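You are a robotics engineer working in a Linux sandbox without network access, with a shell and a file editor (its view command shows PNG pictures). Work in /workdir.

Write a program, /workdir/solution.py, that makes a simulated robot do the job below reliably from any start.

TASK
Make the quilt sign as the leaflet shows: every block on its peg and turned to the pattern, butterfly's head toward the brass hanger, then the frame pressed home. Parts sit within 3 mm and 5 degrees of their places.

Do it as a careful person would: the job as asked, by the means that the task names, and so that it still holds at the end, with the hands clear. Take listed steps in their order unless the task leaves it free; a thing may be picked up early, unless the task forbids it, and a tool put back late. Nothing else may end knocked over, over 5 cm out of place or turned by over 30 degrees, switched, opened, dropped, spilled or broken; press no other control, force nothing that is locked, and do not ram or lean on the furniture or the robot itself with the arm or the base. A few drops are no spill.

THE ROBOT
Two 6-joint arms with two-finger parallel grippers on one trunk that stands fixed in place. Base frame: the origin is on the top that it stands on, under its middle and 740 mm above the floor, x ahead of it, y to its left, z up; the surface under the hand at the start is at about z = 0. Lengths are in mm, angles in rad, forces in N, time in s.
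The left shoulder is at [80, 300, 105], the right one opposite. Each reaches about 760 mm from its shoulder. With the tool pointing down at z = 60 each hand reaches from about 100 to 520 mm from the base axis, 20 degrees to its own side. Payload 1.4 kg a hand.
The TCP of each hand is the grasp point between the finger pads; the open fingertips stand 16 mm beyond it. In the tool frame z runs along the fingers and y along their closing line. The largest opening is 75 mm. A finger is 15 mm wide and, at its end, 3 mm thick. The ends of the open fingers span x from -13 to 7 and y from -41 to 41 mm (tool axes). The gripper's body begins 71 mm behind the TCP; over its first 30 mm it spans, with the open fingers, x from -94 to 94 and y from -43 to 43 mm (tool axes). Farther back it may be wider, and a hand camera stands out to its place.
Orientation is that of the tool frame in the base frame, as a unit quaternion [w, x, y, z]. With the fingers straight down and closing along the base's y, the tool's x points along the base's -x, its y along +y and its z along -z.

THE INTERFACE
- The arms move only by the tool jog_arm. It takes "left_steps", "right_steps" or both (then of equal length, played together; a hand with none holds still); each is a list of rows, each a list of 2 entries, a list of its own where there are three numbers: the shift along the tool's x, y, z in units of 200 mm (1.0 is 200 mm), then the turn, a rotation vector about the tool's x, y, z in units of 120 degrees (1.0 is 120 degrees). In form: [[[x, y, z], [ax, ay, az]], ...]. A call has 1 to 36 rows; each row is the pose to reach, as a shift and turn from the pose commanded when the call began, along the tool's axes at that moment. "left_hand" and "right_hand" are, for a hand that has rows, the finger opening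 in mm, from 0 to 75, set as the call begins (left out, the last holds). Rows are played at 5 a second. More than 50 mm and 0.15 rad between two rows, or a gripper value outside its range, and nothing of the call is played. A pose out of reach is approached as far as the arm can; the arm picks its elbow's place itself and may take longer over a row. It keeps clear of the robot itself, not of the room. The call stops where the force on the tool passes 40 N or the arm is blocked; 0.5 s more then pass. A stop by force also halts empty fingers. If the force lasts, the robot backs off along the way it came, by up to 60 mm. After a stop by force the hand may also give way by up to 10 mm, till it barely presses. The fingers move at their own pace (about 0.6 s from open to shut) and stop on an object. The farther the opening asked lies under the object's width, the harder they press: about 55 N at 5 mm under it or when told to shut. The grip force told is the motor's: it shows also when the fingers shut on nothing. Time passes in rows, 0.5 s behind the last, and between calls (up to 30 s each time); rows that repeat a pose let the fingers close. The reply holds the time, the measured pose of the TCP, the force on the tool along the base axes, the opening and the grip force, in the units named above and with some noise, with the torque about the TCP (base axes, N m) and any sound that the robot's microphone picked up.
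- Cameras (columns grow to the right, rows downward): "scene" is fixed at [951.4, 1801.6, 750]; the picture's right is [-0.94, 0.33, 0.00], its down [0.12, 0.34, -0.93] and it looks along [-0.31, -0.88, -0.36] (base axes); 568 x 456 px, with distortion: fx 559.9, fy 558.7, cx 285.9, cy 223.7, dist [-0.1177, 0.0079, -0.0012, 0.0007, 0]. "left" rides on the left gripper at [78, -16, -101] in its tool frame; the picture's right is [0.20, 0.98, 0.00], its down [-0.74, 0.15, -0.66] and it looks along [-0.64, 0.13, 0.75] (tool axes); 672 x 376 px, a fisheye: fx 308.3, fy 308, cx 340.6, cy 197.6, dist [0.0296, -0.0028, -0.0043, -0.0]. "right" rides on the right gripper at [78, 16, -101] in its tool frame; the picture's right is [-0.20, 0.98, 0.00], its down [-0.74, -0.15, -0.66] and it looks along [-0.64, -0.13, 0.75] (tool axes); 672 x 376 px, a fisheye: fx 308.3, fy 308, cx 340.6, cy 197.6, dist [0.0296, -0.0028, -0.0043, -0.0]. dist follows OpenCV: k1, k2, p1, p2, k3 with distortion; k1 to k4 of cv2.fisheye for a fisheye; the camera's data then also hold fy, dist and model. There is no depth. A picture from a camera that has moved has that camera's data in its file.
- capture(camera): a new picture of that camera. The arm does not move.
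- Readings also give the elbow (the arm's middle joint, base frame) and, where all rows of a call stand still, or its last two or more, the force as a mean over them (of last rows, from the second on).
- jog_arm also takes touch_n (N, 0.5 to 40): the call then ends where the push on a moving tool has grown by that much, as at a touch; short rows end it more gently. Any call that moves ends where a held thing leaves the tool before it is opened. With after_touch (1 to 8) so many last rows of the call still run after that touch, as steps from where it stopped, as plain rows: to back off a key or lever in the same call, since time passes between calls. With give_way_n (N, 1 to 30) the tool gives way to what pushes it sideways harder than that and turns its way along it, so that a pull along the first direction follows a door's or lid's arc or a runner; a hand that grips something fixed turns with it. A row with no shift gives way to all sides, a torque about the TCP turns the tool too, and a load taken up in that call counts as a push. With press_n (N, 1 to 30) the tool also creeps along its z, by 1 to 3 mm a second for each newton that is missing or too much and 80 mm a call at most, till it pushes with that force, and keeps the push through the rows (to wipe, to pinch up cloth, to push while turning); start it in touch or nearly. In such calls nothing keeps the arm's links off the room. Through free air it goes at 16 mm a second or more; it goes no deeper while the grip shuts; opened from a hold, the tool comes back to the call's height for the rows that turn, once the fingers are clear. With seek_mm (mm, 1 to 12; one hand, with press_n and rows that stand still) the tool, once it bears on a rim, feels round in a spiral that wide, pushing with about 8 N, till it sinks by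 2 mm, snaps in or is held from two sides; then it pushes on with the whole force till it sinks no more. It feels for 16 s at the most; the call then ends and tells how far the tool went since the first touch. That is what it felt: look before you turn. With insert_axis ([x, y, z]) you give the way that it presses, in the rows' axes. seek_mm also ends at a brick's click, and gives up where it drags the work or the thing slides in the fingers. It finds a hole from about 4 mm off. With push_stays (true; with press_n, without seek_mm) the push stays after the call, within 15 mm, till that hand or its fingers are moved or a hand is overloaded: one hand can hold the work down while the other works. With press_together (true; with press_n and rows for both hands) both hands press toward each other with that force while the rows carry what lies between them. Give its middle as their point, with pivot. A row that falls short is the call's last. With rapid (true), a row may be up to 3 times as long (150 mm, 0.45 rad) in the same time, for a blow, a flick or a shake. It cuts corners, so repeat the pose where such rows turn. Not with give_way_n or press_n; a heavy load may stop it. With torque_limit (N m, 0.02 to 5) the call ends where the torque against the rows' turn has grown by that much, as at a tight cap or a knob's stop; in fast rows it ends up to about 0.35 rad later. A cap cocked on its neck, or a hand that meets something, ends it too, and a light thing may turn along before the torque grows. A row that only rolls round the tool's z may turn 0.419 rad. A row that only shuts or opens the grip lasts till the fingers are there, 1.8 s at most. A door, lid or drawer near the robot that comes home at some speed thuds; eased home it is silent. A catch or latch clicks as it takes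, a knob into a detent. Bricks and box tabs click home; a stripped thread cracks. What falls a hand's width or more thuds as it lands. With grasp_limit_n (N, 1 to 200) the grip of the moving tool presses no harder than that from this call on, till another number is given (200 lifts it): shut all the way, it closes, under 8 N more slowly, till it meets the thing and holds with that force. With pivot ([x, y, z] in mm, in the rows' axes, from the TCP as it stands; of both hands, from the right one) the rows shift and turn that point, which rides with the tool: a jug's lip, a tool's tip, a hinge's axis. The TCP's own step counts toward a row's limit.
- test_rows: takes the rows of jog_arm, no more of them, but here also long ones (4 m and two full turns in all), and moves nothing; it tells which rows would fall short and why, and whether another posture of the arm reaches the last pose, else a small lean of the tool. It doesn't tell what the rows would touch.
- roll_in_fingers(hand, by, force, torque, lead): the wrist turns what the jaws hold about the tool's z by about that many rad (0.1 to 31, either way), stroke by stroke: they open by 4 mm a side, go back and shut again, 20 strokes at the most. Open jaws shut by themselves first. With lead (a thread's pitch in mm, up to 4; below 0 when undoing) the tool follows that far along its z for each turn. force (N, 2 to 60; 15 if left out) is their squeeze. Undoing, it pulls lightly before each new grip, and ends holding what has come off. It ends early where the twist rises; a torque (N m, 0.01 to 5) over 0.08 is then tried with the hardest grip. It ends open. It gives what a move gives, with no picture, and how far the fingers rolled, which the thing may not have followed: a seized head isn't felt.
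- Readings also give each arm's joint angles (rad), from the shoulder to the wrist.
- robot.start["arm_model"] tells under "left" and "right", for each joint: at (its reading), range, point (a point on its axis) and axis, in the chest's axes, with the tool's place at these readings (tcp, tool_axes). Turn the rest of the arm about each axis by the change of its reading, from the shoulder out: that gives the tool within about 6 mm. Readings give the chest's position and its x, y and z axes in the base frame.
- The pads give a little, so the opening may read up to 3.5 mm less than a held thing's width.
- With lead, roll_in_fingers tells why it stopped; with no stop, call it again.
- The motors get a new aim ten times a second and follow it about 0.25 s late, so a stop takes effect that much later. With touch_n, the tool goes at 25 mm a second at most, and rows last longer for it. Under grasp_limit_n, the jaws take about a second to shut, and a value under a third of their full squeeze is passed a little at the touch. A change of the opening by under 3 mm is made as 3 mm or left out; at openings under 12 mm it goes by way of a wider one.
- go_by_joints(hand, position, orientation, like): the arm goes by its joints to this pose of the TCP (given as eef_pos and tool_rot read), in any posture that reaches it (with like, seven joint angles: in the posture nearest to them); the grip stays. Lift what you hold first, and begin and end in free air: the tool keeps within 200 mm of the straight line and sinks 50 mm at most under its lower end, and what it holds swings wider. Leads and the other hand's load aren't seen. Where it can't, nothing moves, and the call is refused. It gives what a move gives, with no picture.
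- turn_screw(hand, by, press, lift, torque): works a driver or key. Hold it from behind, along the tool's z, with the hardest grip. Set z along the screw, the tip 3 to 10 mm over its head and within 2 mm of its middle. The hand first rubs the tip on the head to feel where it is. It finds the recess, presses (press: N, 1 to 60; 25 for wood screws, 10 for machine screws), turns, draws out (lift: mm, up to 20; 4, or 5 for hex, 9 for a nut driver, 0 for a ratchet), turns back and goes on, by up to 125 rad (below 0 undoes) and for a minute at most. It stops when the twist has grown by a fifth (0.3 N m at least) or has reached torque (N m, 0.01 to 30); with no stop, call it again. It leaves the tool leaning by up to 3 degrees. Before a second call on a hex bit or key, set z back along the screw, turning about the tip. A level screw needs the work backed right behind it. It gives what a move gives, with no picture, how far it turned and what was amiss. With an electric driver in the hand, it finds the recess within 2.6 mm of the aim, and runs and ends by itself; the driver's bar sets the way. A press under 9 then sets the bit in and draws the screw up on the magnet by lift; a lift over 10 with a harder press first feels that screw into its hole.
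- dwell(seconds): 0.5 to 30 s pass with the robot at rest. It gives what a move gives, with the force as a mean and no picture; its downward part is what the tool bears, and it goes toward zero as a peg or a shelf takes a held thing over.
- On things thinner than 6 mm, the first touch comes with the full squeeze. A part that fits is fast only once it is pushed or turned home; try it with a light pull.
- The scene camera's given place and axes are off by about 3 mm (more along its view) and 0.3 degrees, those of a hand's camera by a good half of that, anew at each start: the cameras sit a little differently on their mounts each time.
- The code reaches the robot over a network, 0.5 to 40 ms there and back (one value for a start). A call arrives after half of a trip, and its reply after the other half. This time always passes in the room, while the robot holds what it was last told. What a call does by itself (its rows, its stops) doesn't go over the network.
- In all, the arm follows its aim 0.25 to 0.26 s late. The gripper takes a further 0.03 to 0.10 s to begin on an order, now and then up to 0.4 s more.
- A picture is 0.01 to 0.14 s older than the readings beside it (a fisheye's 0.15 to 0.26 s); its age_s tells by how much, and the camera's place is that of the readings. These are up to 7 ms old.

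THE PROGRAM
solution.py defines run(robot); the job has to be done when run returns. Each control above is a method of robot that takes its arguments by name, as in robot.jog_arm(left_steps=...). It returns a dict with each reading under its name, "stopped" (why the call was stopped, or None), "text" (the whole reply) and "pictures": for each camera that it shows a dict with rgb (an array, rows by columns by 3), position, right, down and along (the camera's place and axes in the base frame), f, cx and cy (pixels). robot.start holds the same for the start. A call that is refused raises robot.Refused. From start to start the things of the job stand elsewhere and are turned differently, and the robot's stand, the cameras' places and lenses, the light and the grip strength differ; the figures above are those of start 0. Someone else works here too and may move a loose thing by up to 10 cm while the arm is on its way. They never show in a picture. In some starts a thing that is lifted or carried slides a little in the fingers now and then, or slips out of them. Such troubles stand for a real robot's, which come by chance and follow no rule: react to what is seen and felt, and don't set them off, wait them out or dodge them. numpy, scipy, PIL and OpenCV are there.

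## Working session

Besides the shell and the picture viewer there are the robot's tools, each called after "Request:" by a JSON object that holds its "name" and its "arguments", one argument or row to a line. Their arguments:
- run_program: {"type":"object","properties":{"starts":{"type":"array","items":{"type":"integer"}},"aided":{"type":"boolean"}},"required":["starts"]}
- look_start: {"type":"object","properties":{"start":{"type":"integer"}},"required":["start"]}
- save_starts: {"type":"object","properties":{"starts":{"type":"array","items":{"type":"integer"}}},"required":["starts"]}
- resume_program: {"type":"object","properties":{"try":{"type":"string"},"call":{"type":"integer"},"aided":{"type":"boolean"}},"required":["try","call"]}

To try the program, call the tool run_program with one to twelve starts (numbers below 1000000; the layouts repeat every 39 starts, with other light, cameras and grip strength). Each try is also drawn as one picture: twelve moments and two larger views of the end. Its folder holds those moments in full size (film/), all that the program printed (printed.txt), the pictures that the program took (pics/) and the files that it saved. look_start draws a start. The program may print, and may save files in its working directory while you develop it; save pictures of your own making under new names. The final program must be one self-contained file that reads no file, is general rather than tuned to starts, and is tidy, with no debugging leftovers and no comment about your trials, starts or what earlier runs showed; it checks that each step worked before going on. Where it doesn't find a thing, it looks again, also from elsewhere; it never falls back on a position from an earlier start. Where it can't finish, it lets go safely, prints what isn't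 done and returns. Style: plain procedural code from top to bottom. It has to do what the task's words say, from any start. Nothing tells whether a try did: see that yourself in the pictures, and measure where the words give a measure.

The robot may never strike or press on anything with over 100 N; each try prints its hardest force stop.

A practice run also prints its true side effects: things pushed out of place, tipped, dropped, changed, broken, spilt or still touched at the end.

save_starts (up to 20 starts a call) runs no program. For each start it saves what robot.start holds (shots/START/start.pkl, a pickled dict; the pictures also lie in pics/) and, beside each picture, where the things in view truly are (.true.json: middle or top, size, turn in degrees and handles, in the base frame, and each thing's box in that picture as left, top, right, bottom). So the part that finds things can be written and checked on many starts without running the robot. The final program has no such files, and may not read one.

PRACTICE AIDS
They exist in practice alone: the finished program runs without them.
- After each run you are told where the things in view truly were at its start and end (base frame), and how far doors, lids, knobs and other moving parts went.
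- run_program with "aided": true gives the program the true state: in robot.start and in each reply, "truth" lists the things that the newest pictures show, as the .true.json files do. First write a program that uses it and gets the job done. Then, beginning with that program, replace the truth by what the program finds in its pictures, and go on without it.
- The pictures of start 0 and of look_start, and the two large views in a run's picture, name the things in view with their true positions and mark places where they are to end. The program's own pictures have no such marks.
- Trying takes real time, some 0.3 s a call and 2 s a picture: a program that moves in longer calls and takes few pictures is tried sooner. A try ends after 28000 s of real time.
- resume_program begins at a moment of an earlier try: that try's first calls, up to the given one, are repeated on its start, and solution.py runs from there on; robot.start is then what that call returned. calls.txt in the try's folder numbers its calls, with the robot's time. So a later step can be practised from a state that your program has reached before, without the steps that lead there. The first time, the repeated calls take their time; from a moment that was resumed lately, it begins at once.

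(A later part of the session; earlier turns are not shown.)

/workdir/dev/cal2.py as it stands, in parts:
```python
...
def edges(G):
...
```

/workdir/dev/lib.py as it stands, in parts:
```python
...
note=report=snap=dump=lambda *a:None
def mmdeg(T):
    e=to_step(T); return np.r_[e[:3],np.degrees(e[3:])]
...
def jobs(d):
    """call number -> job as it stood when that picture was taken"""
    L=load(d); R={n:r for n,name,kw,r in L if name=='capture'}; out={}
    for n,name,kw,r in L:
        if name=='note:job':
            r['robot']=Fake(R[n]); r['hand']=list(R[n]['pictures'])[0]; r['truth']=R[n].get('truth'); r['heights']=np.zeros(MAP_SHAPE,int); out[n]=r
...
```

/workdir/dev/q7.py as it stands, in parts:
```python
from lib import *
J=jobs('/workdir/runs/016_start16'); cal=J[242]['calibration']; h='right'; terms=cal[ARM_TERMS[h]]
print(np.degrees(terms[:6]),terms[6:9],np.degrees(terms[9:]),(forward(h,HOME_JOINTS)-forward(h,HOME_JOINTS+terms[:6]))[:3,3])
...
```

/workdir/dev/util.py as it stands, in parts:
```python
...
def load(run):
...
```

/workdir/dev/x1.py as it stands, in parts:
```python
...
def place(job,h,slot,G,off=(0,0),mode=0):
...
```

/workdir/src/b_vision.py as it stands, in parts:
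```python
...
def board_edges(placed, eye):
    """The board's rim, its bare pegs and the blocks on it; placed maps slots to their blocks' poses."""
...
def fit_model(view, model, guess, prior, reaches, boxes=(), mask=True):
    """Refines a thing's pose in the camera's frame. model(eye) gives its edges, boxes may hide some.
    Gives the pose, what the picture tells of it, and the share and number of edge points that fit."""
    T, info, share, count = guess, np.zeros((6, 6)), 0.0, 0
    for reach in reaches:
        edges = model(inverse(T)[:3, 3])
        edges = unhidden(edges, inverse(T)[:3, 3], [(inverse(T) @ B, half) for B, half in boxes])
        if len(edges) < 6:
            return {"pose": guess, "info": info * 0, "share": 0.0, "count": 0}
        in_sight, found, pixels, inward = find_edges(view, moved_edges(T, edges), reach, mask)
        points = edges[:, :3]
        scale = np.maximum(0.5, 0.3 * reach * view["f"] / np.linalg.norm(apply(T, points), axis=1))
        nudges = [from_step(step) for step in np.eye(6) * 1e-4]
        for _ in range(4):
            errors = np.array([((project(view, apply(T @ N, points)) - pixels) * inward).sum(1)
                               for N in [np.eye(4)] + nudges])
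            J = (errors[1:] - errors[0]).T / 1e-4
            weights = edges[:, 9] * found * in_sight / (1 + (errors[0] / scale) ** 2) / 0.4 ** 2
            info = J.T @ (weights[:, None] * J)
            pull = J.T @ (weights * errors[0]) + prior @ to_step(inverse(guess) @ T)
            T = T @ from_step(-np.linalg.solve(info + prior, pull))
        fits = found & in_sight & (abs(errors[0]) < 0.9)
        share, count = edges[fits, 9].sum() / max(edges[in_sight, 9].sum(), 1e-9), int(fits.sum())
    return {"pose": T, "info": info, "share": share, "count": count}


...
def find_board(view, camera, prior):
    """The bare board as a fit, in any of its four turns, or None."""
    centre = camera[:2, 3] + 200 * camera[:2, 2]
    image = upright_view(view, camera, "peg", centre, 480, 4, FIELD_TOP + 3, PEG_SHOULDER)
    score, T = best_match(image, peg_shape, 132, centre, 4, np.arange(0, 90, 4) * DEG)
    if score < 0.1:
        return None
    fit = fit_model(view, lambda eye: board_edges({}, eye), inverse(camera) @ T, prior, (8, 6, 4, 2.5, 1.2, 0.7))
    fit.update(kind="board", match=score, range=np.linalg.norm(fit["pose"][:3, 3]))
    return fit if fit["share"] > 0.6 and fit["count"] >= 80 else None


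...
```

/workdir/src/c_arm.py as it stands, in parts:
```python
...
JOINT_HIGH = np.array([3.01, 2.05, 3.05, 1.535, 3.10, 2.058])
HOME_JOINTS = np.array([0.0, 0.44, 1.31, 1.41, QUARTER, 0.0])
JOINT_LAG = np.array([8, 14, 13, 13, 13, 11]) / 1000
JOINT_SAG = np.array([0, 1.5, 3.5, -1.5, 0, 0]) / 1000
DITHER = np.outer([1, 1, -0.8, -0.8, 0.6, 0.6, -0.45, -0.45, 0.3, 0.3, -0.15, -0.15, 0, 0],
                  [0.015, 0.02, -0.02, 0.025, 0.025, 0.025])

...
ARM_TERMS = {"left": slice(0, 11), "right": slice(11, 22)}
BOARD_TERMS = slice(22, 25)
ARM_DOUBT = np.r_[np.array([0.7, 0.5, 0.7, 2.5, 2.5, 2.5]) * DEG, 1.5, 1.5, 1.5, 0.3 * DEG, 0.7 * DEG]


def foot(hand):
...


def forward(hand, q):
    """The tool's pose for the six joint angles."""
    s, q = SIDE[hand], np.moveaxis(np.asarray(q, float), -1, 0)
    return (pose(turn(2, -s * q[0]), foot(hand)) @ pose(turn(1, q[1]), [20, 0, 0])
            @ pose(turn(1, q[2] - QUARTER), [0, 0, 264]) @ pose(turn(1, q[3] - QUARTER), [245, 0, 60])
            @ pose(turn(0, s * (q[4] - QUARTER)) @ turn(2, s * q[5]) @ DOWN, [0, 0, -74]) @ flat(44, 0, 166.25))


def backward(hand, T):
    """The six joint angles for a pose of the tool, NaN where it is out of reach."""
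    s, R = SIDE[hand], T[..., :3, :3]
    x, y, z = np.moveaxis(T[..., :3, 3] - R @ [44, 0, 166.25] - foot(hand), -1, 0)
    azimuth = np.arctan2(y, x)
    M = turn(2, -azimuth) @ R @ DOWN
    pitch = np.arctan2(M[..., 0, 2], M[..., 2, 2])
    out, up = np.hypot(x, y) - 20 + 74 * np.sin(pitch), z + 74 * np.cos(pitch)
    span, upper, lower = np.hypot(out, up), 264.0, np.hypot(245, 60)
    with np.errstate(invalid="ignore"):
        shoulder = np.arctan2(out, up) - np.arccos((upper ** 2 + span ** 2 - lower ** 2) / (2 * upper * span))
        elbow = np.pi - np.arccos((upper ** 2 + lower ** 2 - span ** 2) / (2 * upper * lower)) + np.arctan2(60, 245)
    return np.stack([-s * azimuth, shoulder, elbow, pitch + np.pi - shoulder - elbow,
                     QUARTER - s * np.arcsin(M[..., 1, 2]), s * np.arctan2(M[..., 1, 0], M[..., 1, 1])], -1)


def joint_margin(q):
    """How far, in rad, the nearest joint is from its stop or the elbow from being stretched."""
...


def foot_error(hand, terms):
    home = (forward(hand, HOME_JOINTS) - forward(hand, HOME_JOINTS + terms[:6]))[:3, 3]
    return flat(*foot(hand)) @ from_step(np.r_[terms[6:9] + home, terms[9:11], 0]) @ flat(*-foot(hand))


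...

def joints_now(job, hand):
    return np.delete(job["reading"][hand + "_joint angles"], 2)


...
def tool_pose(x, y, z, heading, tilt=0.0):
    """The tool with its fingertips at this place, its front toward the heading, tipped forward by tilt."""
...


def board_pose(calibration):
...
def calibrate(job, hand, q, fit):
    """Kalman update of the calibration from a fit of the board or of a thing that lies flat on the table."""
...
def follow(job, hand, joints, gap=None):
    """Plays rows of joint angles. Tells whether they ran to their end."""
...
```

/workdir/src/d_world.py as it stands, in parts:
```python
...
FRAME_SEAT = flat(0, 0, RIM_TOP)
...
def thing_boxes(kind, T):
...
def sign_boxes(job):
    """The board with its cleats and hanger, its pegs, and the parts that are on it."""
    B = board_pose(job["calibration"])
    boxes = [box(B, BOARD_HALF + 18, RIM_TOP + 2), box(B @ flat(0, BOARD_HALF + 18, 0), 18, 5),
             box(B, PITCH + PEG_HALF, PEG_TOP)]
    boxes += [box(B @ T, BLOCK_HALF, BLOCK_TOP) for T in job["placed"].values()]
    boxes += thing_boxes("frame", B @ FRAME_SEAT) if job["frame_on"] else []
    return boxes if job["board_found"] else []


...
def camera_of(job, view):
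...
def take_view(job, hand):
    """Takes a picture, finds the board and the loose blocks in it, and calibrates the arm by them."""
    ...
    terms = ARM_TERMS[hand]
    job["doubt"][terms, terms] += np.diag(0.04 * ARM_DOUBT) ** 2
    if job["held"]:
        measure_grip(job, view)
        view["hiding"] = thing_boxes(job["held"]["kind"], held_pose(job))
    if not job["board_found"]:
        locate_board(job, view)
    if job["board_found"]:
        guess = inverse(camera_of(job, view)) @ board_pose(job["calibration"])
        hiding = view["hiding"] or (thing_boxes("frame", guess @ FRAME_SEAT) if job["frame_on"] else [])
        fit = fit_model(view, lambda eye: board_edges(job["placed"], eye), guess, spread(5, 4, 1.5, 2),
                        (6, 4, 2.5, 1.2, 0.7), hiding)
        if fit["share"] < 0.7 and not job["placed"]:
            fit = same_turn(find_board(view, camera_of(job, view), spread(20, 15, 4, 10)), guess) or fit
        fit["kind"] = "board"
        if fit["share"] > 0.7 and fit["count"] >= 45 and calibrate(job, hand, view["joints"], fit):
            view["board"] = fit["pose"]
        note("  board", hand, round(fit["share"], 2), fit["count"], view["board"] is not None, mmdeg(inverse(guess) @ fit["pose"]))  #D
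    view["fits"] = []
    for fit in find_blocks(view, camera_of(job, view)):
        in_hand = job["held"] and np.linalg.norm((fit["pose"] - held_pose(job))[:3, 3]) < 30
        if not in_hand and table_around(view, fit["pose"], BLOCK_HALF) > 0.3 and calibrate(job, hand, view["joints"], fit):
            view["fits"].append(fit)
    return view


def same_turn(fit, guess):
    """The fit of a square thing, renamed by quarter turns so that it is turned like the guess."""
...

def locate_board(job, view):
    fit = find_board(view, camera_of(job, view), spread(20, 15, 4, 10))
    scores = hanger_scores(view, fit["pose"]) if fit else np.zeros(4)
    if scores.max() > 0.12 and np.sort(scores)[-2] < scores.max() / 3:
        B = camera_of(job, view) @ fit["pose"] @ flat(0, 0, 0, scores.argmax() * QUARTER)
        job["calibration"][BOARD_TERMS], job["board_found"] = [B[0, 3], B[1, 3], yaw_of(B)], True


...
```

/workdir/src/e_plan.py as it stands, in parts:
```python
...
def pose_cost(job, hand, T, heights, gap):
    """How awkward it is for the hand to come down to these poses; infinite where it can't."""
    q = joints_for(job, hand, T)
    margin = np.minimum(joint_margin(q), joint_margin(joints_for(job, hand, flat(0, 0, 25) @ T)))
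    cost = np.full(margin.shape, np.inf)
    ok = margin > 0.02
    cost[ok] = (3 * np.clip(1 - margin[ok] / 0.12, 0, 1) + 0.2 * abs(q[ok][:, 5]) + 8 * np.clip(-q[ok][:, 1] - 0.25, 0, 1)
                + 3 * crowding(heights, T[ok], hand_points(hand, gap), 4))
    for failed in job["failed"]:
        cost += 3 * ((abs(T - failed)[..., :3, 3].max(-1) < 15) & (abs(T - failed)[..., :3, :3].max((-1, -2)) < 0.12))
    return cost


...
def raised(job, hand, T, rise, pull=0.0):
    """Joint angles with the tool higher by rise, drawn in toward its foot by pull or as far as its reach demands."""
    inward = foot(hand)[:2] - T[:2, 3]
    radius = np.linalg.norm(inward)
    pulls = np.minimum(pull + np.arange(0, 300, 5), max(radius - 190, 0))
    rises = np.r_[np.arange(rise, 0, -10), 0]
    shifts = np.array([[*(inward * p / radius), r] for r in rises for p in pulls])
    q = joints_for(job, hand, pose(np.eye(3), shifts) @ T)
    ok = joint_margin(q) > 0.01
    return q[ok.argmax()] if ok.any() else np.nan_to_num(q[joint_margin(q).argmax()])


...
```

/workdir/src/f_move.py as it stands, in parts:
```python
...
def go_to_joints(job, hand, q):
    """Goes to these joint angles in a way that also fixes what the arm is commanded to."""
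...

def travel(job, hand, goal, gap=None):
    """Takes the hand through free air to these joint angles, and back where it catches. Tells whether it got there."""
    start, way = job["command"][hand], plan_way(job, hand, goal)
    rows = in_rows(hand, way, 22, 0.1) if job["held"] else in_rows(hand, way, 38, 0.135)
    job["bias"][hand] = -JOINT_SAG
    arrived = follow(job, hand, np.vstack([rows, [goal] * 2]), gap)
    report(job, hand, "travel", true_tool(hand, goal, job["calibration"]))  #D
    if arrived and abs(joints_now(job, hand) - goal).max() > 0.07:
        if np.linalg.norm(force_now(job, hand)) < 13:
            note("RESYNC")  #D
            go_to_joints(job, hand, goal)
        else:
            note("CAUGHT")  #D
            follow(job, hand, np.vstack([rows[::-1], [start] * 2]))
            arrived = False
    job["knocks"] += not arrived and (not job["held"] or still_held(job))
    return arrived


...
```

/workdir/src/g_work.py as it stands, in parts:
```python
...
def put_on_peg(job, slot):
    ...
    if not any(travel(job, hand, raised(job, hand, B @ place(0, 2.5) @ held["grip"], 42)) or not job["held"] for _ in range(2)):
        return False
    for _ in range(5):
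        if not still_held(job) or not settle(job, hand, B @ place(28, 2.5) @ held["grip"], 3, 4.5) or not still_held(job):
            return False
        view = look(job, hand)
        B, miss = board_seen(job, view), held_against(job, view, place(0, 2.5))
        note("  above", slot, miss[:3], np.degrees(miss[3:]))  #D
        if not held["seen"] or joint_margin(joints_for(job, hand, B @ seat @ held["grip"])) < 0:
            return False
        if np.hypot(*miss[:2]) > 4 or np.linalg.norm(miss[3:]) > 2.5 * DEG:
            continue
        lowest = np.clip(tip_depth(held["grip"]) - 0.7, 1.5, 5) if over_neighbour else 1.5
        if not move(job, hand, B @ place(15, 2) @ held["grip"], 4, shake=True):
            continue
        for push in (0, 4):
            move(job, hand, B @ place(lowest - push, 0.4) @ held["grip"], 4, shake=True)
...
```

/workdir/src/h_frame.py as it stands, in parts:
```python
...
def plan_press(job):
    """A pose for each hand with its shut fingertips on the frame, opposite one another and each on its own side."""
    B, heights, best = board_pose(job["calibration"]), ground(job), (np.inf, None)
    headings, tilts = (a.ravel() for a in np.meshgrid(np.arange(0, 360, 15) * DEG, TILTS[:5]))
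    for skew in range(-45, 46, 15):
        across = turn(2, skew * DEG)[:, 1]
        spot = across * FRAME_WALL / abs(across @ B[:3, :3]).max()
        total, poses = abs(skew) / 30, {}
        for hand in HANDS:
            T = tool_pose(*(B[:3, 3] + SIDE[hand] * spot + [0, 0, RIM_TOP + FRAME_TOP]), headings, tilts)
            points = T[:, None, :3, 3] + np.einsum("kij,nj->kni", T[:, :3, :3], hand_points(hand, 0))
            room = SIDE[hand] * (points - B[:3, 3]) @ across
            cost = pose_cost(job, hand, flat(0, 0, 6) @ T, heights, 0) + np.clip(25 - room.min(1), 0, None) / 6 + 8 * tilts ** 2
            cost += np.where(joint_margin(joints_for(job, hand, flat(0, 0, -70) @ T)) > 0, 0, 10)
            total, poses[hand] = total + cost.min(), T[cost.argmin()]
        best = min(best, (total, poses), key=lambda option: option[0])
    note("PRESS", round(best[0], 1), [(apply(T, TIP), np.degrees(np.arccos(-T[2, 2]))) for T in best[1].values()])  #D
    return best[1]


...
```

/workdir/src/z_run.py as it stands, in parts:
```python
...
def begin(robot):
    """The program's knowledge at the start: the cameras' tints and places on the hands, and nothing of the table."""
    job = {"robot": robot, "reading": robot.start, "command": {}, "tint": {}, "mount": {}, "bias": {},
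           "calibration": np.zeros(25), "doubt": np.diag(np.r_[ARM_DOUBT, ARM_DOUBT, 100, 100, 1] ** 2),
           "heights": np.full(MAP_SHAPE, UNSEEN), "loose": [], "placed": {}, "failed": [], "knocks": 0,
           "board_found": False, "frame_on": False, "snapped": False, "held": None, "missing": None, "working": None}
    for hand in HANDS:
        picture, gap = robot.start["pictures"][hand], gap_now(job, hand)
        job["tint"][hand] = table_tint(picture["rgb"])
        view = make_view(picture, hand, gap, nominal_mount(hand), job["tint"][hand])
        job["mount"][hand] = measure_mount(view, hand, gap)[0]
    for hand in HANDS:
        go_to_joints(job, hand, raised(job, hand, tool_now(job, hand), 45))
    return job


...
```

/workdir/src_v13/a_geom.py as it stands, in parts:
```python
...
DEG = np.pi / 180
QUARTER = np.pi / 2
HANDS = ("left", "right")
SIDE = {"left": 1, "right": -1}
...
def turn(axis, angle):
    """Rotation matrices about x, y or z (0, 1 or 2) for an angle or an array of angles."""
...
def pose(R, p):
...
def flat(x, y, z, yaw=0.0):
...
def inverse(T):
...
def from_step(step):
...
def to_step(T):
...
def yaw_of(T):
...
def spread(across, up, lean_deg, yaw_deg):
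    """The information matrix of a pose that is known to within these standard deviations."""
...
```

```bash
cd /workdir/dev && cat > cal3.py <<'E'
from lib import *
from scipy.optimize import least_squares
def jac(h,q):
    T=forward(h,q); N=forward(h,q[:,None]+np.eye(6)*1e-6)
    dR=N[...,:3,:3]@T[:,None,:3,:3].transpose(0,1,3,2)
    return np.concatenate([(N-T[:,None])[...,:3,3]/1000,np.stack([dR[...,2,1],dR[...,0,2],dR[...,1,0]],-1)],-1).transpose(0,2,1)/1e-6
def grav(q):
    a=q[:,1]; b=q[:,1]+q[:,2]-0.24
    return np.sin(a),np.sin(b)
def model(name,h,q,t,lam=0.01):
    off=t[:6]; home=(forward(h,HOME_JOINTS)-forward(h,HOME_JOINTS+off))[:3,3]
    lean=flat(*foot(h))@from_step(np.r_[0,0,0,t[9:11],0])@flat(*-foot(h))
    if name=='A': return foot_error(h,t)@forward(h,q+off)
    qq=q+off if 'o' in name else q
    Jq=jac(h,qq); sh=np.r_[(home+t[6:9])/1000,0,0,0]
    dq=(Jq.transpose(0,2,1)@np.linalg.solve(Jq@Jq.transpose(0,2,1)+lam**2*np.eye(6),np.tile(sh,(len(q),1))[...,None]))[...,0]
    qt=q+off+dq
    if 's' in name:
        sa,sb=grav(q); qt[:,1]+=t[11]*(sa+0.55*sb); qt[:,2]+=t[12]*sb
    if 'n' in name: return forward(h,qt)
    return lean@forward(h,qt)
def vec(T):
    return np.c_[T[:,:3,3],Rotation.from_matrix(T[:,:3,:3]).as_rotvec()]
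def data(d):
    D=pickle.load(open(f'/tmp/col_{d}.pkl','rb')); out={}
    for h in HANDS:
        rows=[(r,f) for r in D if r['h']==h and r['held']!='frame' for f in r['fits']]
        if len(rows)<5: continue
        out[h]=dict(q=np.array([r['q'] for r,f in rows]),rel=np.array([r['mount']@f['pose'] for r,f in rows]),board=np.array([f['kind']=='board' for r,f in rows]),true=np.array([f.get('true',np.eye(4)) for r,f in rows]),n=[r['n'] for r,f in rows],kind=[f['kind'] for r,f in rows],rng=np.array([f['range'] for r,f in rows]),
          W=np.array([np.linalg.cholesky(inverse(4*inverse(f['info']+1e-6*np.eye(6))+inverse(spread(0.7,0.5,0.12,0.12) if f['kind']=='board' else spread(1,1,1,100)))).T for r,f in rows]))
    return out,D[-1]['cal']
PRI=np.r_[ARM_DOUBT,0.02,0.02]
def errors(name,X,h,t,b,lam):
    x=X[h]; S=model(name,h,x['q'],t,lam)@x['rel']; W=np.where(x['board'][:,None,None],flat(b[0],b[1],0,b[2]),x['true'])
    E=inverse(W)@S; e=vec(E)
    nb=~x['board']; yaw=yaw_of(E.transpose(1,2,0)); R=turn(2,-yaw)@E[:,:3,:3]; e[nb,3:]=Rotation.from_matrix(R[nb]).as_rotvec() if nb.any() else 0
    return e,S,W
def fit(name,X,cal,lam):
    hs=list(X)
    def res(p):
        out=[]
        for i,h in enumerate(hs):
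            t=p[3+13*i:16+13*i]; e=errors(name,X,h,t,p[:3],lam)[0]
            r=(X[h]['W']@e[...,None]).ravel(); out+=[np.sign(r)*np.sqrt(2*4*np.log1p(r*r/8)),t/PRI]
        return np.concatenate(out)
    p0=np.r_[cal[BOARD_TERMS],np.concatenate([np.r_[cal[ARM_TERMS[h]],0,0] for h in hs])]
    s=least_squares(res,p0,x_scale=np.r_[1,1,0.01,np.tile(PRI,len(hs))],max_nfev=25); return s
if __name__=='__main__':
    runs='016_start16 016_start17 016_start2 013_start0 013_start7 016_start8 016_start14 013_start1 013_start4'.split()
    for d in runs:
        X,cal=data(d); print(d,sum(len(x['q']) for x in X.values()),end=' ')
        for v in sys.argv[1:]:
            name,lam=v.split(':'); print(v,round(2*fit(name,X,cal,float(lam)).cost),end='  ',flush=True)
        print()
E
time python3 cal3.py A:0 B:0.01 Bo:0.01 B:0.02 Bs:0.01 Bsn:0.01 Bn:0.01
```

```text
016_start16 110 A:0 720  B:0.01 536  Bo:0.01 526  B:0.02 539  Bs:0.01 476  Bsn:0.01 867  Bn:0.01 922  
016_start17 100 A:0 369  B:0.01 345  Bo:0.01 346  B:0.02 336  Bs:0.01 302  Bsn:0.01 538  Bn:0.01 615  
016_start2 101 A:0 408  B:0.01 408  Bo:0.01 406  B:0.02 407  Bs:0.01 355  Bsn:0.01 468  Bn:0.01 530  
013_start0 222 A:0 634  B:0.01 629  Bo:0.01 628  B:0.02 636  Bs:0.01 569  Bsn:0.01 948  Bn:0.01 1011  
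013_start7 205 A:0 780  B:0.01 775  Bo:0.01 763  B:0.02 766  Bs:0.01 709  Bsn:0.01 1372  Bn:0.01 1420  
016_start8 113 A:0 624  B:0.01 612  Bo:0.01 608  B:0.02 608  Bs:0.01 575  Bsn:0.01 992  Bn:0.01 1054  
016_start14 123 A:0 443  B:0.01 425  Bo:0.01 414  B:0.02 444  Bs:0.01 347  Bsn:0.01 799  Bn:0.01 851  
013_start1 176 A:0 676  B:0.01 658  Bo:0.01 646  B:0.02 680  Bs:0.01 577  Bsn:0.01 1260  Bn:0.01 1495  
013_start4 205 A:0 706  B:0.01 700  Bo:0.01 705  B:0.02 717  Bs:0.01 562  Bsn:0.01 936  Bn:0.01 972  
real	0m50.647s
user	1m29.799s
sys	0m0.090s
```

```bash
cd /workdir/dev && cat > cal4.py <<'E'
from cal3 import *
runs='016_start16 016_start17 016_start2 013_start0 013_start7 016_start8 016_start14 013_start1 013_start4'.split()
for d in runs:
    X,cal=data(d); name='Bos'; s=fit(name,X,cal,0.012); sa=fit('A',X,cal,0)
    for i,h in enumerate(X):
        t=s.x[3+13*i:16+13*i]
        print(d,h[0],len(X[h]['q']),'off',np.degrees(t[:6]).round(1),'sh',t[6:9].round(1),'lean',np.degrees(t[9:11]).round(2),'sag',np.degrees(t[11:]).round(2))
        far=X[h]['q'][:,2]<0.75
        if far.any():
            for nm,ss in (('A',sa),(name,s)):
                e,S,W=errors(nm,X,h,ss.x[3+13*i:16+13*i],ss.x[:3],0.012)
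                dd=(S-W)[far,:3,3]; print('     far',nm,far.sum(),'rms',np.sqrt((dd**2).mean(0)).round(1),'max',abs(dd).max(0).round(1))
E
python3 cal4.py
```

```text
016_start16 l 32 off [-0.3 -0.1  0.1 -1.6 -0.3 -6.2] sh [ 0.   0.7 -0.7] lean [ 0.37 -0.69] sag [0.29 0.1 ]
     far A 3 rms [1.5 1.4 0.9] max [2.4 2.1 1.2]
     far Bos 3 rms [1.2 1.3 0.6] max [2.  2.  0.8]
016_start16 r 78 off [-0.6  0.1  0.7  4.4 -0.7 -3.9] sh [ 1.8 -0.2 -0.5] lean [-0.02 -1.03] sag [0.42 0.48]
     far A 8 rms [6.5 5.7 6.2] max [11.1  8.7 12. ]
     far Bos 8 rms [2.7 2.1 3.3] max [4.9 4.3 6.1]
016_start17 l 100 off [-0.7  0.2  0.6  1.3 -3.8 -1.9] sh [ 1.5 -0.7 -2.9] lean [ 0.05 -1.08] sag [0.4 0.3]
     far A 5 rms [2.4 2.1 1.9] max [4.5 3.8 4. ]
     far Bos 5 rms [1.5 1.4 1. ] max [2.6 1.9 2.2]
016_start2 l 81 off [ 0.5 -0.1  0.4  0.6  1.8  0.2] sh [ 1.  -0.3 -0.8] lean [ 0.01 -0.66] sag [0.34 0.28]
016_start2 r 20 off [ 0.7 -0.4 -0.3  0.9  1.6  2.3] sh [-0.8  1.   0.5] lean [ 0.18 -0.44] sag [ 0.52 -0.04]
013_start0 l 201 off [ 0.1 -0.3  0.5 -3.6  0.5 -2.2] sh [ 0.5  0.2 -0.3] lean [ 0.17 -0.5 ] sag [0.43 0.12]
     far A 1 rms [1.2 3.2 4.6] max [1.2 3.2 4.6]
     far Bos 1 rms [2.8 3.2 6.3] max [2.8 3.2 6.3]
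013_start0 r 21 off [0.7 0.1 0.1 0.9 2.7 0.9] sh [-0.2  0.1 -0.3] lean [-0.34 -0.53] sag [0.27 0.04]
013_start7 l 198 off [ 0.1  0.6  0.6  0.3 -0.3  1.1] sh [ 3.4  0.1 -4.3] lean [ 0.08 -1.59] sag [0.28 0.91]
     far A 7 rms [1.2 1.9 0.7] max [2.2 3.2 1.3]
     far Bos 7 rms [1.  1.8 1. ] max [1.7 3.2 2. ]
013_start7 r 7 off [ 0.2  0.1 -0.5  1.4  0.3  1.6] sh [-0.8 -0.3  0.2] lean [-0.01 -0.52] sag [0.55 0.02]
016_start8 l 23 off [-0.6  0.   0.1 -1.3 -1.6 -2.5] sh [-0.   0.3  0.2] lean [ 0.2  -0.64] sag [0.5  0.17]
016_start8 r 90 off [-0.5  0.4  0.6  2.5 -1.7  4.7] sh [ 1.8  1.8 -1.3] lean [-0.35 -0.9 ] sag [0.31 0.33]
     far A 4 rms [1.1 0.5 2.1] max [1.5 0.7 3.1]
     far Bos 4 rms [1.5 0.5 1.8] max [1.9 0.9 2.2]
016_start14 l 38 off [ 0.1 -0.1  0.4 -2.4  0.5 -0.9] sh [ 1.3 -0.3 -2. ] lean [ 0.15 -0.89] sag [0.35 0.5 ]
     far A 3 rms [1.2 0.5 0.8] max [1.9 0.7 1. ]
     far Bos 3 rms [0.9 0.6 1. ] max [1.5 0.8 1.4]
016_start14 r 85 off [-0.8  0.1  0.  -3.3 -3.4  0.9] sh [ 0.6  0.5 -2.2] lean [-0.17 -0.93] sag [0.4  0.15]
013_start1 l 107 off [-0.5  0.4  0.1 -4.  -2.  -1.1] sh [ 0.9 -0.5 -2.5] lean [ 0.22 -0.93] sag [0.28 0.31]
     far A 9 rms [1.3 1.  0.9] max [1.8 2.  2.3]
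     far Bos 9 rms [1.  1.2 1. ] max [2.1 2.7 2.6]
013_start1 r 69 off [-0.1 -0.2  0.7 -1.6 -1.3  1. ] sh [ 0.7  1.4 -0.8] lean [-0.34 -0.92] sag [ 0.63 -0.03]
     far A 1 rms [0.8 0.  0.2] max [0.8 0.  0.2]
     far Bos 1 rms [1.  0.3 1.2] max [1.  0.3 1.2]
013_start4 l 32 off [-0.5  0.3  0.4  1.6 -1.9  0.2] sh [ 1.4 -0.4 -1.4] lean [ 0.19 -0.8 ] sag [0.34 0.2 ]
013_start4 r 173 off [ 0.3 -0.6 -0.2 -0.   0.8 -2.1] sh [-1.1  0.3  0.4] lean [-0.1  -0.69] sag [0.74 0.17]
     far A 29 rms [4.6 3.8 7.4] max [22.8 19.5 39.2]
     far Bos 29 rms [4.4 3.7 7.3] max [22.4 19.3 37.9]
```

```bash
cd /workdir/dev && cat > cal5.py <<'E'
import cal3
from cal3 import *
def model(name,h,q,t,lam=0.01):
    off=t[:6]; home=(forward(h,HOME_JOINTS)-forward(h,HOME_JOINTS+off))[:3,3]
    lean=flat(*foot(h))@from_step(np.r_[0,0,0,t[9:11],0])@flat(*-foot(h))
    qq=q+off
    Jq=jac(h,qq); sh=np.r_[(home+t[6:9])/1000,t[9:11] if 't' in name else [0,0],0]
    dq=(Jq.transpose(0,2,1)@np.linalg.solve(Jq@Jq.transpose(0,2,1)+lam**2*np.eye(6),np.tile(sh,(len(q),1))[...,None]))[...,0]
    qt=q+off+dq
    sa,sb=grav(q); sa0,sb0=grav(HOME_JOINTS[None]) if 'h' in name else (0,0)
    qt[:,1]+=t[11]*(sa-sa0+0.55*(sb-sb0)); qt[:,2]+=t[12]*(sb-sb0)
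    return forward(h,qt) if 't' in name else lean@forward(h,qt)
cal3.model=model
runs='016_start16 016_start17 016_start2 013_start0 013_start7 016_start8 016_start14 013_start1'.split()
for d in runs:
    X,cal=data(d)
    for name in sys.argv[1:]:
        s=fit(name,X,cal,0.012); print(d,name,round(2*s.cost))
        for i,h in enumerate(X):
            t=s.x[3+13*i:16+13*i]
            if len(X[h]['q'])>60: print('    ',h[0],len(X[h]['q']),'off',np.degrees(t[:6]).round(1),'sh',t[6:9].round(1),'lean',np.degrees(t[9:11]).round(2),'sag',np.degrees(t[11:]).round(2))
E
python3 cal5.py h th
```

```text
016_start16 h 492
     r 78 off [-0.6  0.4  1.1  4.5 -0.7 -3.9] sh [ 0.1 -0.2 -3.5] lean [-0.07 -0.93] sag [ 0.41 -0.59]
016_start16 th 706
     r 78 off [-0.4  0.1  0.8  4.8 -0.4 -3.8] sh [ 0.2 -0.4  0.5] lean [ 0.19 -0.49] sag [0.14 0.15]
016_start17 h 312
     l 100 off [-0.7  0.5  0.8  1.4 -3.8 -1.9] sh [ 0.4 -0.8 -5.7] lean [ 0.06 -1.03] sag [ 0.39 -0.74]
016_start17 th 468
     l 100 off [-0.6 -0.1  0.6  1.8 -3.6 -1.9] sh [ 0.5 -0.5 -0.1] lean [-0.11 -0.49] sag [ 0.28 -0.9 ]
016_start2 h 359
     l 81 off [0.5 0.2 0.6 0.7 1.8 0.2] sh [-0.  -0.3 -3.2] lean [ 0.05 -0.6 ] sag [ 0.36 -0.21]
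016_start2 th 419
     l 81 off [ 0.6 -0.1  0.5  0.9  2.   0.3] sh [ 0.1 -0.2 -0.4] lean [-0.12 -0.28] sag [0.2  0.22]
013_start0 h 577
     l 201 off [ 0.1  0.   0.6 -3.5  0.5 -2.2] sh [ 0.1  0.2 -3. ] lean [ 0.19 -0.49] sag [0.45 0.06]
013_start0 th 865
     l 201 off [ 0.1 -0.1  0.4 -3.2  0.6 -2.1] sh [ 0.3  0.5 -1.3] lean [ 0.07 -0.34] sag [0.21 0.12]
013_start7 h 729
     l 198 off [ 0.2  0.8  1.5  0.2 -0.3  1.1] sh [-0.1  0.1 -8.6] lean [ 0.09 -1.53] sag [0.25 0.79]
013_start7 th 1107
     l 198 off [ 0.2 -0.3  0.9  1.3 -0.2  1.1] sh [-0.3  0.4  0.3] lean [ 0.05 -0.86] sag [-0.18  0.7 ]
016_start8 h 583
     r 90 off [-0.5  0.7  0.9  2.5 -1.7  4.7] sh [ 0.6  1.8 -3.7] lean [-0.37 -0.85] sag [0.29 0.37]
016_start8 th 858
     r 90 off [-0.5  0.6  0.7  2.8 -1.7  4.7] sh [ 1.1  1.3 -0.8] lean [-0.27 -0.77] sag [0.18 1.21]
016_start14 h 377
     r 85 off [-0.8  0.4  0.2 -3.3 -3.4  0.9] sh [ 0.   0.5 -4.7] lean [-0.18 -0.91] sag [ 0.4  -0.13]
016_start14 th 681
     r 85 off [-0.7  0.  -0.  -2.8 -3.5  0.9] sh [ 0.7  0.9 -1.3] lean [-0.21 -0.72] sag [ 0.22 -1.08]
013_start1 h 593
     l 107 off [-0.5  0.7  0.4 -4.  -2.  -1.1] sh [-0.3 -0.5 -5.2] lean [ 0.21 -0.93] sag [0.26 0.09]
     r 69 off [-0.1  0.3  0.7 -1.6 -1.3  1. ] sh [ 0.8  1.5 -3.5] lean [-0.41 -0.87] sag [ 0.71 -0.81]
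013_start1 th 885
     l 107 off [-0.4  0.   0.2 -3.5 -1.9 -1.1] sh [-0.2 -0.4 -0.4] lean [ 0.11 -0.54] sag [-0.12  0.6 ]
     r 69 off [-0.4  1.  -0.1 -1.  -2.   0.7] sh [ 2.1  1.1 -2. ] lean [-0.41 -1.58] sag [ 0.35 -0.77]
```

```bash
cd /workdir/dev && cat > cal6.py <<'E'
import cal3
from cal3 import *
ST=np.array([0,-1,2,-1,0,0.])
def model(name,h,q,t,lam=0.01):
    off=t[:6]; home=(forward(h,HOME_JOINTS)-forward(h,HOME_JOINTS+off))[:3,3]; sh=home+t[6:9]
    q=q+off; bend=(q[:,2]-0.24)/2
    k=(turn(2,-SIDE[h]*q[:,0])@turn(1,q[:,1]+bend))[:,:,2]@sh/516*float(name[1:5])
    q=q+ST*(np.hypot(bend,k/np.maximum(bend,0.1))-bend)[:,None]
    if 's' in name: q[:,1]+=t[11]*np.sin(q[:,1])
    if 'f' in name: q[:,1]+=0.008*np.sin(q[:,1])
    return foot_error(h,t)@forward(h,q)
cal3.model=model
runs='016_start16 016_start17 016_start2 013_start0 013_start7 016_start8 016_start14 013_start1'.split()
for d in runs:
    X,cal=data(d); print(d,end=' ')
    for name in sys.argv[1:]:
        s=fit(name,X,cal,0.012); print(name,round(2*s.cost),end=' ')
    print()
    for i,h in enumerate(X):
        t=s.x[3+13*i:16+13*i]
        if len(X[h]['q'])>60: print('    ',h[0],len(X[h]['q']),'off',np.degrees(t[:6]).round(1),'sh',t[6:9].round(1),'lean',np.degrees(t[9:11]).round(2),'sag',np.degrees(t[11:]).round(2))
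E
python3 cal6.py k0.00 k0.75 k0.90 k1.00 k0.90f k0.90s
```

```text
016_start16 k0.00 720 k0.75 603 k0.90 555 k1.00 537 k0.90f 503 k0.90s 496 
     r 78 off [-0.5 -0.   1.2  4.6 -0.7 -3.8] sh [-0.1 -0.1 -2.4] lean [-0.03 -0.92] sag [0.64 0.  ]
016_start17 k0.00 369 k0.75 356 k0.90 350 k1.00 346 k0.90f 310 k0.90s 310 
     l 100 off [-0.7  0.3  0.8  1.4 -3.8 -1.9] sh [ 0.2 -0.7 -4.7] lean [ 0.03 -1.03] sag [0.44 0.  ]
016_start2 k0.00 408 k0.75 407 k0.90 407 k1.00 407 k0.90f 357 k0.90s 355 
     l 81 off [ 0.5 -0.   0.6  0.7  1.8  0.2] sh [-0.1 -0.3 -2.4] lean [ 0.04 -0.62] sag [0.39 0.  ]
013_start0 k0.00 634 k0.75 625 k0.90 622 k1.00 619 k0.90f 569 k0.90s 568 
     l 201 off [ 0.1 -0.2  0.7 -3.6  0.6 -2.1] sh [ 0.1  0.3 -2.1] lean [ 0.17 -0.48] sag [0.44 0.  ]
013_start7 k0.00 780 k0.75 771 k0.90 768 k1.00 765 k0.90f 731 k0.90s 725 
     l 198 off [ 0.2  0.7  1.4  0.4 -0.3  1.1] sh [-0.3  0.1 -7.7] lean [ 0.08 -1.54] sag [0.32 0.  ]
016_start8 k0.00 624 k0.75 613 k0.90 610 k1.00 608 k0.90f 580 k0.90s 578 
     r 90 off [-0.5  0.5  0.8  2.6 -1.7  4.7] sh [ 0.4  1.6 -2.8] lean [-0.34 -0.85] sag [0.36 0.  ]
016_start14 k0.00 443 k0.75 426 k0.90 421 k1.00 419 k0.90f 372 k0.90s 372 
     r 85 off [-0.8  0.1  0.3 -3.3 -3.4  0.9] sh [ 0.1  0.7 -4. ] lean [-0.17 -0.9 ] sag [0.44 0.  ]
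013_start1 k0.00 676 k0.75 651 k0.90 645 k1.00 643 k0.90f 593 k0.90s 582 
     l 107 off [-0.5  0.5  0.5 -4.  -2.  -1.1] sh [-0.2 -0.5 -4.8] lean [ 0.21 -0.9 ] sag [ 0.29 -0.  ]
     r 69 off [-0.   0.   0.7 -1.7 -1.3  1. ] sh [ 0.8  1.6 -2.2] lean [-0.38 -0.89] sag [0.68 0.  ]
```

```bash
cd /workdir && cp -r src src_v16 && python3 - <<'E'
import re
p='src/c_arm.py'; s=open(p).read()
s=s.replace('''HOME_JOINTS = np.array([0.0, 0.44, 1.31, 1.41, QUARTER, 0.0])
''','''HOME_JOINTS = np.array([0.0, 0.44, 1.31, 1.41, QUARTER, 0.0])
UPPER_ARM, FOREARM, ELBOW_STRAIGHT = 264.0, np.hypot(245, 60), np.arctan2(60, 245)
FOLD = np.array([0, -1, 2, -1, 0, 0])
SHOULDER_GIVE = np.array([0, 0.008, 0, 0, 0, 0])
''')
s=s.replace('''ARM_DOUBT = np.r_[np.array([0.7, 0.5, 0.7, 2.5, 2.5, 2.5]) * DEG, 1.5, 1.5, 1.5, 0.3 * DEG, 0.7 * DEG]
''','''ARM_GUESS = np.r_[np.zeros(10), -0.8 * DEG]
ARM_DOUBT = np.r_[np.array([0.6, 0.5, 0.7, 2.5, 2.5, 2.5]) * DEG, 1.2, 1.2, 1.5, 0.3 * DEG, 0.45 * DEG]
''')
s=s.replace("[0, 0, 264]) @ pose","[0, 0, UPPER_ARM]) @ pose")
s=s.replace('''    span, upper, lower = np.hypot(out, up), 264.0, np.hypot(245, 60)
    with np.errstate(invalid="ignore"):
        shoulder = np.arctan2(out, up) - np.arccos((upper ** 2 + span ** 2 - lower ** 2) / (2 * upper * span))
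        elbow = np.pi - np.arccos((upper ** 2 + lower ** 2 - span ** 2) / (2 * upper * lower)) + np.arctan2(60, 245)
''','''    span = np.hypot(out, up)
    with np.errstate(invalid="ignore"):
        shoulder = np.arctan2(out, up) - np.arccos((UPPER_ARM ** 2 + span ** 2 - FOREARM ** 2) / (2 * UPPER_ARM * span))
        elbow = ELBOW_STRAIGHT + np.arccos((span ** 2 - UPPER_ARM ** 2 - FOREARM ** 2) / (2 * UPPER_ARM * FOREARM))
''')
a=s.index('def foot_error'); b=s.index('def joints_now')
s=s[:a]+'''def arm_error(hand, terms):
    """The shift with which the joints' offsets leave the tool in place at home, and that shift with the arm's lean."""
    home = forward(hand, HOME_JOINTS)[:3, 3]
    shift = terms[6:9] + home - forward(hand, HOME_JOINTS + terms[:6])[:3, 3]
    return shift, flat(*home) @ from_step(np.r_[0, 0, 0, terms[9:11], 0]) @ flat(*(shift - home))


def stretch(hand, q, shift):
    """Half the elbow's bend, and by what share of its length the shift stretches the arm."""
    bend = (q[..., 2] - ELBOW_STRAIGHT) / 2
    along = (turn(2, -SIDE[hand] * q[..., 0]) @ turn(1, q[..., 1] + bend))[..., 2]
    return bend, along @ shift / (UPPER_ARM + FOREARM)


def true_tool(hand, q, calibration):
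    """Where the tool truly is at these readings. Near full stretch the elbow can't follow all of the shift."""
    terms = calibration[ARM_TERMS[hand]]
    shift, error = arm_error(hand, terms)
    q = q + terms[:6] + SHOULDER_GIVE * np.sin(q)
    bend, share = stretch(hand, q, shift)
    return error @ forward(hand, q + FOLD * (np.hypot(bend, share / np.maximum(bend, 0.1)) - bend)[..., None])


def joints_for(job, hand, T):
    """The readings at which the tool is truly at these poses, NaN where there are none."""
    terms = job["calibration"][ARM_TERMS[hand]]
    shift, error = arm_error(hand, terms)
    q = backward(hand, inverse(error) @ T)
    bend, share = stretch(hand, q, shift)
    with np.errstate(invalid="ignore"):
        q = q + FOLD * (np.sqrt((bend ** 2 + np.sqrt(bend ** 4 - 4 * share ** 2)) / 2) - bend)[..., None] - terms[:6]
    return q - SHOULDER_GIVE * np.sin(q)


def reach_margin(job, hand, T):
    """The joints' margin at these poses, as they are read and as they truly stand."""
    return np.minimum(joint_margin(joints_for(job, hand, T)), joint_margin(backward(hand, T)))


'''+s[b:]
open(p,'w').write(s)
for p in ('src/e_plan.py','src/g_work.py','src/h_frame.py'):
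    s=open(p).read()
    s=s.replace('joint_margin(joints_for(job, hand, B @ seat @ held["grip"]))','reach_margin(job, hand, B @ seat @ held["grip"])')
    s=s.replace('joint_margin(joints_for(job, hand, flat(0, 0, -70) @ T))','reach_margin(job, hand, flat(0, 0, -70) @ T)')
    s=s.replace('margin = np.minimum(joint_margin(q), joint_margin(joints_for(job, hand, flat(0, 0, 25) @ T)))','margin = np.minimum(reach_margin(job, hand, T), reach_margin(job, hand, flat(0, 0, 25) @ T))')
    s=s.replace('''    q = joints_for(job, hand, pose(np.eye(3), shifts) @ T)
    ok = joint_margin(q) > 0.01
    return q[ok.argmax()] if ok.any() else np.nan_to_num(q[joint_margin(q).argmax()])
''','''    poses = pose(np.eye(3), shifts) @ T
    return np.nan_to_num(joints_for(job, hand, poses[np.minimum(reach_margin(job, hand, poses), 0.01).argmax()]))
''')
    open(p,'w').write(s)
p='src/z_run.py'; s=open(p).read()
s=s.replace('"calibration": np.zeros(25), "doubt"','"calibration": np.r_[ARM_GUESS, ARM_GUESS, 0, 0, 0],\n           "doubt"')
open(p,'w').write(s)
E
grep -n "joint_margin\|foot_error" src/*.py; cd dev; cat > t_inv.py <<'E'
from lib import *
import time
rng=np.random.default_rng(0)
for off in (4.5,-4,0):
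    cal=np.r_[ARM_GUESS,ARM_GUESS,0,0,0]; cal[11:17]=np.radians([0.5,0.3,0.8,off,-2,3]); job={'calibration':cal}
    q=np.c_[rng.uniform(-1,1,2000),rng.uniform(0,1.1,2000),rng.uniform(0.5,1.9,2000),rng.uniform(0,1.5,2000),rng.uniform(1,2,2000),rng.uniform(-2,2,2000)]
    T=true_tool('right',q,cal); t=time.time(); q2=joints_for(job,'right',T); dt=time.time()-t
    ok=q[:,2]>0.7; print(off,np.isnan(q2).any(1).sum(),abs(q2-q)[ok].max(),np.nanmax(abs(true_tool('right',np.nan_to_num(q2),cal)-T)[~np.isnan(q2).any(1)]),dt)
    for tilt in (0,10,20,30,38,45):
        r=np.arange(300,750,2.); print('  ',tilt,[r[reach_margin(job,'right',tool_pose(60+r*np.cos(az),-300+r*np.sin(az),z,az,tilt*DEG))>0.02].max() for az in (0,1) for z in (13,38)],end='')
    print()
E
python3 t_inv.py
```

```text
src/c_arm.py:51:def joint_margin(q):
src/c_arm.py:93:    return np.minimum(joint_margin(joints_for(job, hand, T)), joint_margin(backward(hand, T)))
src/e_plan.py:122:    return np.where((joint_margin(level) > 0)[:, None], level, q)
4.5 0 3.190960801591203e-05 0.02158572902129663 0.002162933349609375
   0 [np.float64(462.0), np.float64(446.0), np.float64(462.0), np.float64(446.0)]   10 [np.float64(506.0), np.float64(496.0), np.float64(506.0), np.float64(496.0)]   20 [np.float64(552.0), np.float64(544.0), np.float64(552.0), np.float64(544.0)]   30 [np.float64(600.0), np.float64(592.0), np.float64(600.0), np.float64(592.0)]   38 [np.float64(638.0), np.float64(630.0), np.float64(638.0), np.float64(630.0)]   45 [np.float64(668.0), np.float64(662.0), np.float64(668.0), np.float64(662.0)]
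-4 0 3.190960319465752e-05 0.02185557521170267 0.0019931793212890625
   0 [np.float64(440.0), np.float64(424.0), np.float64(434.0), np.float64(420.0)]   10 [np.float64(486.0), np.float64(478.0), np.float64(480.0), np.float64(472.0)]   20 [np.float64(532.0), np.float64(524.0), np.float64(526.0), np.float64(518.0)]   30 [np.float64(580.0), np.float64(572.0), np.float64(574.0), np.float64(566.0)]   38 [np.float64(616.0), np.float64(610.0), np.float64(610.0), np.float64(604.0)]   45 [np.float64(648.0), np.float64(642.0), np.float64(642.0), np.float64(636.0)]
0 0 3.1909602603130693e-05 0.02165913768206451 0.0018897056579589844
   0 [np.float64(462.0), np.float64(446.0), np.float64(452.0), np.float64(438.0)]   10 [np.float64(506.0), np.float64(496.0), np.float64(496.0), np.float64(486.0)]   20 [np.float64(552.0), np.float64(544.0), np.float64(542.0), np.float64(534.0)]   30 [np.float64(600.0), np.float64(592.0), np.float64(590.0), np.float64(582.0)]   38 [np.float64(638.0), np.float64(630.0), np.float64(628.0), np.float64(620.0)]   45 [np.float64(668.0), np.float64(662.0), np.float64(658.0), np.float64(652.0)]
```

```bash
cd /workdir && python3 - <<'E'
p='src/b_vision.py'; s=open(p).read()
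s=s.replace('''    Gives the pose, what the picture tells of it, and the share and number of edge points that fit."""
    T, info, share, count = guess, np.zeros((6, 6)), 0.0, 0
''','''    Gives the pose, what the picture tells of it, the number of edge points in sight, and the share and number that fit."""
    T = guess
''')
s=s.replace('''return {"pose": guess, "info": info * 0, "share": 0.0, "count": 0}''','''return {"pose": guess, "info": np.zeros((6, 6)), "sight": 0, "share": 0.0, "count": 0}''')
s=s.replace('''        fits = found & in_sight & (abs(errors[0]) < 0.9)
        share, count = edges[fits, 9].sum() / max(edges[in_sight, 9].sum(), 1e-9), int(fits.sum())
    return {"pose": T, "info": info, "share": share, "count": count}''','''    fits = found & in_sight & (abs(errors[0]) < 0.9)
    share = edges[fits, 9].sum() / max(edges[in_sight, 9].sum(), 1e-9)
    return {"pose": T, "info": info, "sight": in_sight.sum(), "share": share, "count": fits.sum()}''')
s=s.replace('''    fit.update(kind="board", match=score, range=np.linalg.norm(fit["pose"][:3, 3]))
''','')
open(p,'w').write(s)
p='src/d_world.py'; s=open(p).read()
a=s.index('        guess = inverse(camera_of(job, view)) @ board_pose(job["calibration"])\n        hiding'); b=s.index('    view["fits"] = []')
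s=s[:a]+'''        fit = fit_board(job, view)
        if fit and calibrate(job, hand, view["joints"], fit):
            view["board"] = fit["pose"]
        note("  board", hand, view["board"] is not None, fit and (round(fit["share"], 2), fit["count"], mmdeg(inverse(guess0) @ fit["pose"])))  #D
'''+s[b:]
s=s.replace('''        fit = fit_board(job, view)
''','''        guess0 = inverse(camera_of(job, view)) @ board_pose(job["calibration"])  #D
        fit = fit_board(job, view)
''')
s=s.replace('''def locate_board(job, view):''','''def fit_board(job, view):
    """The board's fit in this view, or None. As its pegs repeat, only a view of most of it may put it far from its known place."""
    guess = inverse(camera_of(job, view)) @ board_pose(job["calibration"])
    hiding = view["hiding"] or (thing_boxes("frame", guess @ FRAME_SEAT) if job["frame_on"] else [])
    fit_from = lambda T: fit_model(view, lambda eye: board_edges(job["placed"], eye), T, spread(5, 4, 1.5, 2),
                                   (6, 4, 2.5, 1.2, 0.7), hiding)
    fits = [fit_from(guess)]
    if fits[0]["share"] < 0.75 and fits[0]["sight"] > 50:
        fits += [fit_from(guess @ flat(x, y, 0)) for x in (-11, 0, 11) for y in (-11, 0, 11) if x or y]
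        if not job["placed"]:
            fits += filter(None, [same_turn(find_board(view, camera_of(job, view), spread(20, 15, 4, 10)), guess)])
    fits = [f for f in fits if f["share"] > 0.72 and f["count"] >= 45
            and (np.linalg.norm((f["pose"] - guess)[:3, 3]) < 22 or f["share"] > 0.8 and f["count"] > 150)]
    return dict(max(fits, key=lambda f: f["share"]), kind="board") if fits else None


def locate_board(job, view):''')
open(p,'w').write(s)
p='src/f_move.py'; s=open(p).read()
a=s.index('    if arrived and abs(joints_now'); b=s.index('    job["knocks"] +=')
s=s[:a]+'''    if arrived and astray(job, hand):
        note("RESYNC")  #D
        go_to_joints(job, hand, goal)
        if astray(job, hand):
            note("CAUGHT")  #D
            follow(job, hand, np.vstack([rows[::-1], [start] * 2]))
            arrived = False
'''+s[b:]
s=s.replace('''def travel(job''','''def astray(job, hand):
    """Whether the hand is farther from where it was sent than its soft joints account for."""
    miss = to_step(inverse(forward(hand, job["command"][hand])) @ forward(hand, joints_now(job, hand)))
    return np.linalg.norm(miss[:3]) > 35 or np.linalg.norm(miss[3:]) > 0.1


def travel(job''')
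open(p,'w').write(s)
E
cd dev; cat > replay.py <<'E'
"""Replays the pictures of a run through the current calibration, from scratch."""
from lib import *
import lib
def replay(d,upto=10**9,verbose=False):
    J=jobs('/workdir/runs/'+d); cal=np.r_[ARM_GUESS,ARM_GUESS,0,0,0]; doubt=np.diag(np.r_[ARM_DOUBT,ARM_DOUBT,100,100,1]**2); found=False
    for n,job in J.items():
        if n>upto: break
        job.update(calibration=cal.copy(),doubt=doubt.copy(),board_found=found); job.setdefault('missing',None)
        before=dict(job,calibration=cal.copy(),doubt=doubt.copy(),held=job['held'] and dict(job['held']))
        lib.note=(lambda *a:print(n,*a)) if verbose else (lambda *a:None)
        v=take_view(job,job['hand']); cal,doubt,found=job['calibration'],job['doubt'],job['board_found']
        yield n,job,v,before
if __name__=='__main__':
    for n,job,v,b in replay(sys.argv[1],int(sys.argv[2]),True): pass
    c=job['calibration']; print(np.degrees(c[:6]),c[6:9],np.degrees(c[9:11]),np.degrees(c[11:17]),c[17:20],np.degrees(c[20:22]),c[22:])
E
python3 replay.py 016_start18 60 | grep -v grip | sed 's/np.float64//g;s/np.int64//g'
```

```text
6   board left True ((0.98), (152), array([-0.  , -0.  , -1.02, -0.2 , -0.1 ,  0.  ]))
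8   board left True ((0.99), (169), array([ 0.69, -2.64,  0.38, -0.13, -0.28, -0.02]))
10   board left True ((0.99), (181), array([ 0.46, -1.18,  0.04, -0.19, -0.38,  0.  ]))
13   board right False None
15   board right False None
17   board right True ((0.99), (65), array([-8.9 ,  8.34,  0.92, -0.7 ,  0.4 , -1.9 ]))
19   board right True ((0.99), (127), array([-0.22,  0.2 , -0.49, -0.49, -0.06,  0.1 ]))
22   board left True ((0.99), (104), array([ 0.51, -0.76, -0.05, -0.16, -0.32, -0.21]))
25   board left True ((1.0), (54), array([ 1.42,  0.85, -0.28, -0.03, -0.54, -0.22]))
28   board left True ((1.0), (79), array([ 0.18, -0.21,  0.21, -0.24, -0.3 ,  0.02]))
31   board left True ((0.99), (97), array([ 0.44,  0.41,  0.55,  0.21, -0.  ,  0.  ]))
34   board left True ((0.99), (97), array([-0.11,  0.19, -0.11,  0.03,  0.  ,  0.06]))
37   board left True ((0.97), (158), array([ 0.53, -0.58,  0.83, -0.1 , -0.16,  0.09]))
39   board left True ((0.99), (176), array([0.19, 1.06, 0.03, 0.06, 0.07, 0.13]))
41   board left True ((0.97), (216), array([ 1.16,  0.59,  0.43,  0.2 , -0.22,  0.07]))
44   board left True ((0.96), (150), array([-1.36, -0.39,  0.25, -0.11,  0.04,  0.19]))
47   board left True ((0.97), (198), array([-1.03, -0.74,  0.84, -0.02, -0.07,  0.23]))
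50   board left True ((0.98), (119), array([-0.9 , -0.23,  0.39,  0.23, -0.02, -0.05]))
53   board left True ((0.99), (116), array([-0.38,  0.4 ,  0.03,  0.27, -0.08,  0.  ]))
56   board left True ((0.91), (176), array([ 0.12, -0.04,  0.7 ,  0.04, -0.2 , -0.06]))
[-0.23  0.17  0.38 -0.44 -1.93 -1.  ] [ 0.17 -0.07  0.95] [-0.   -0.82] [ 0.26  0.48  0.15  1.74  1.88 -2.06] [-0.2   0.03  1.12] [-0.01 -0.96] [286.16 138.35  -2.36]
```

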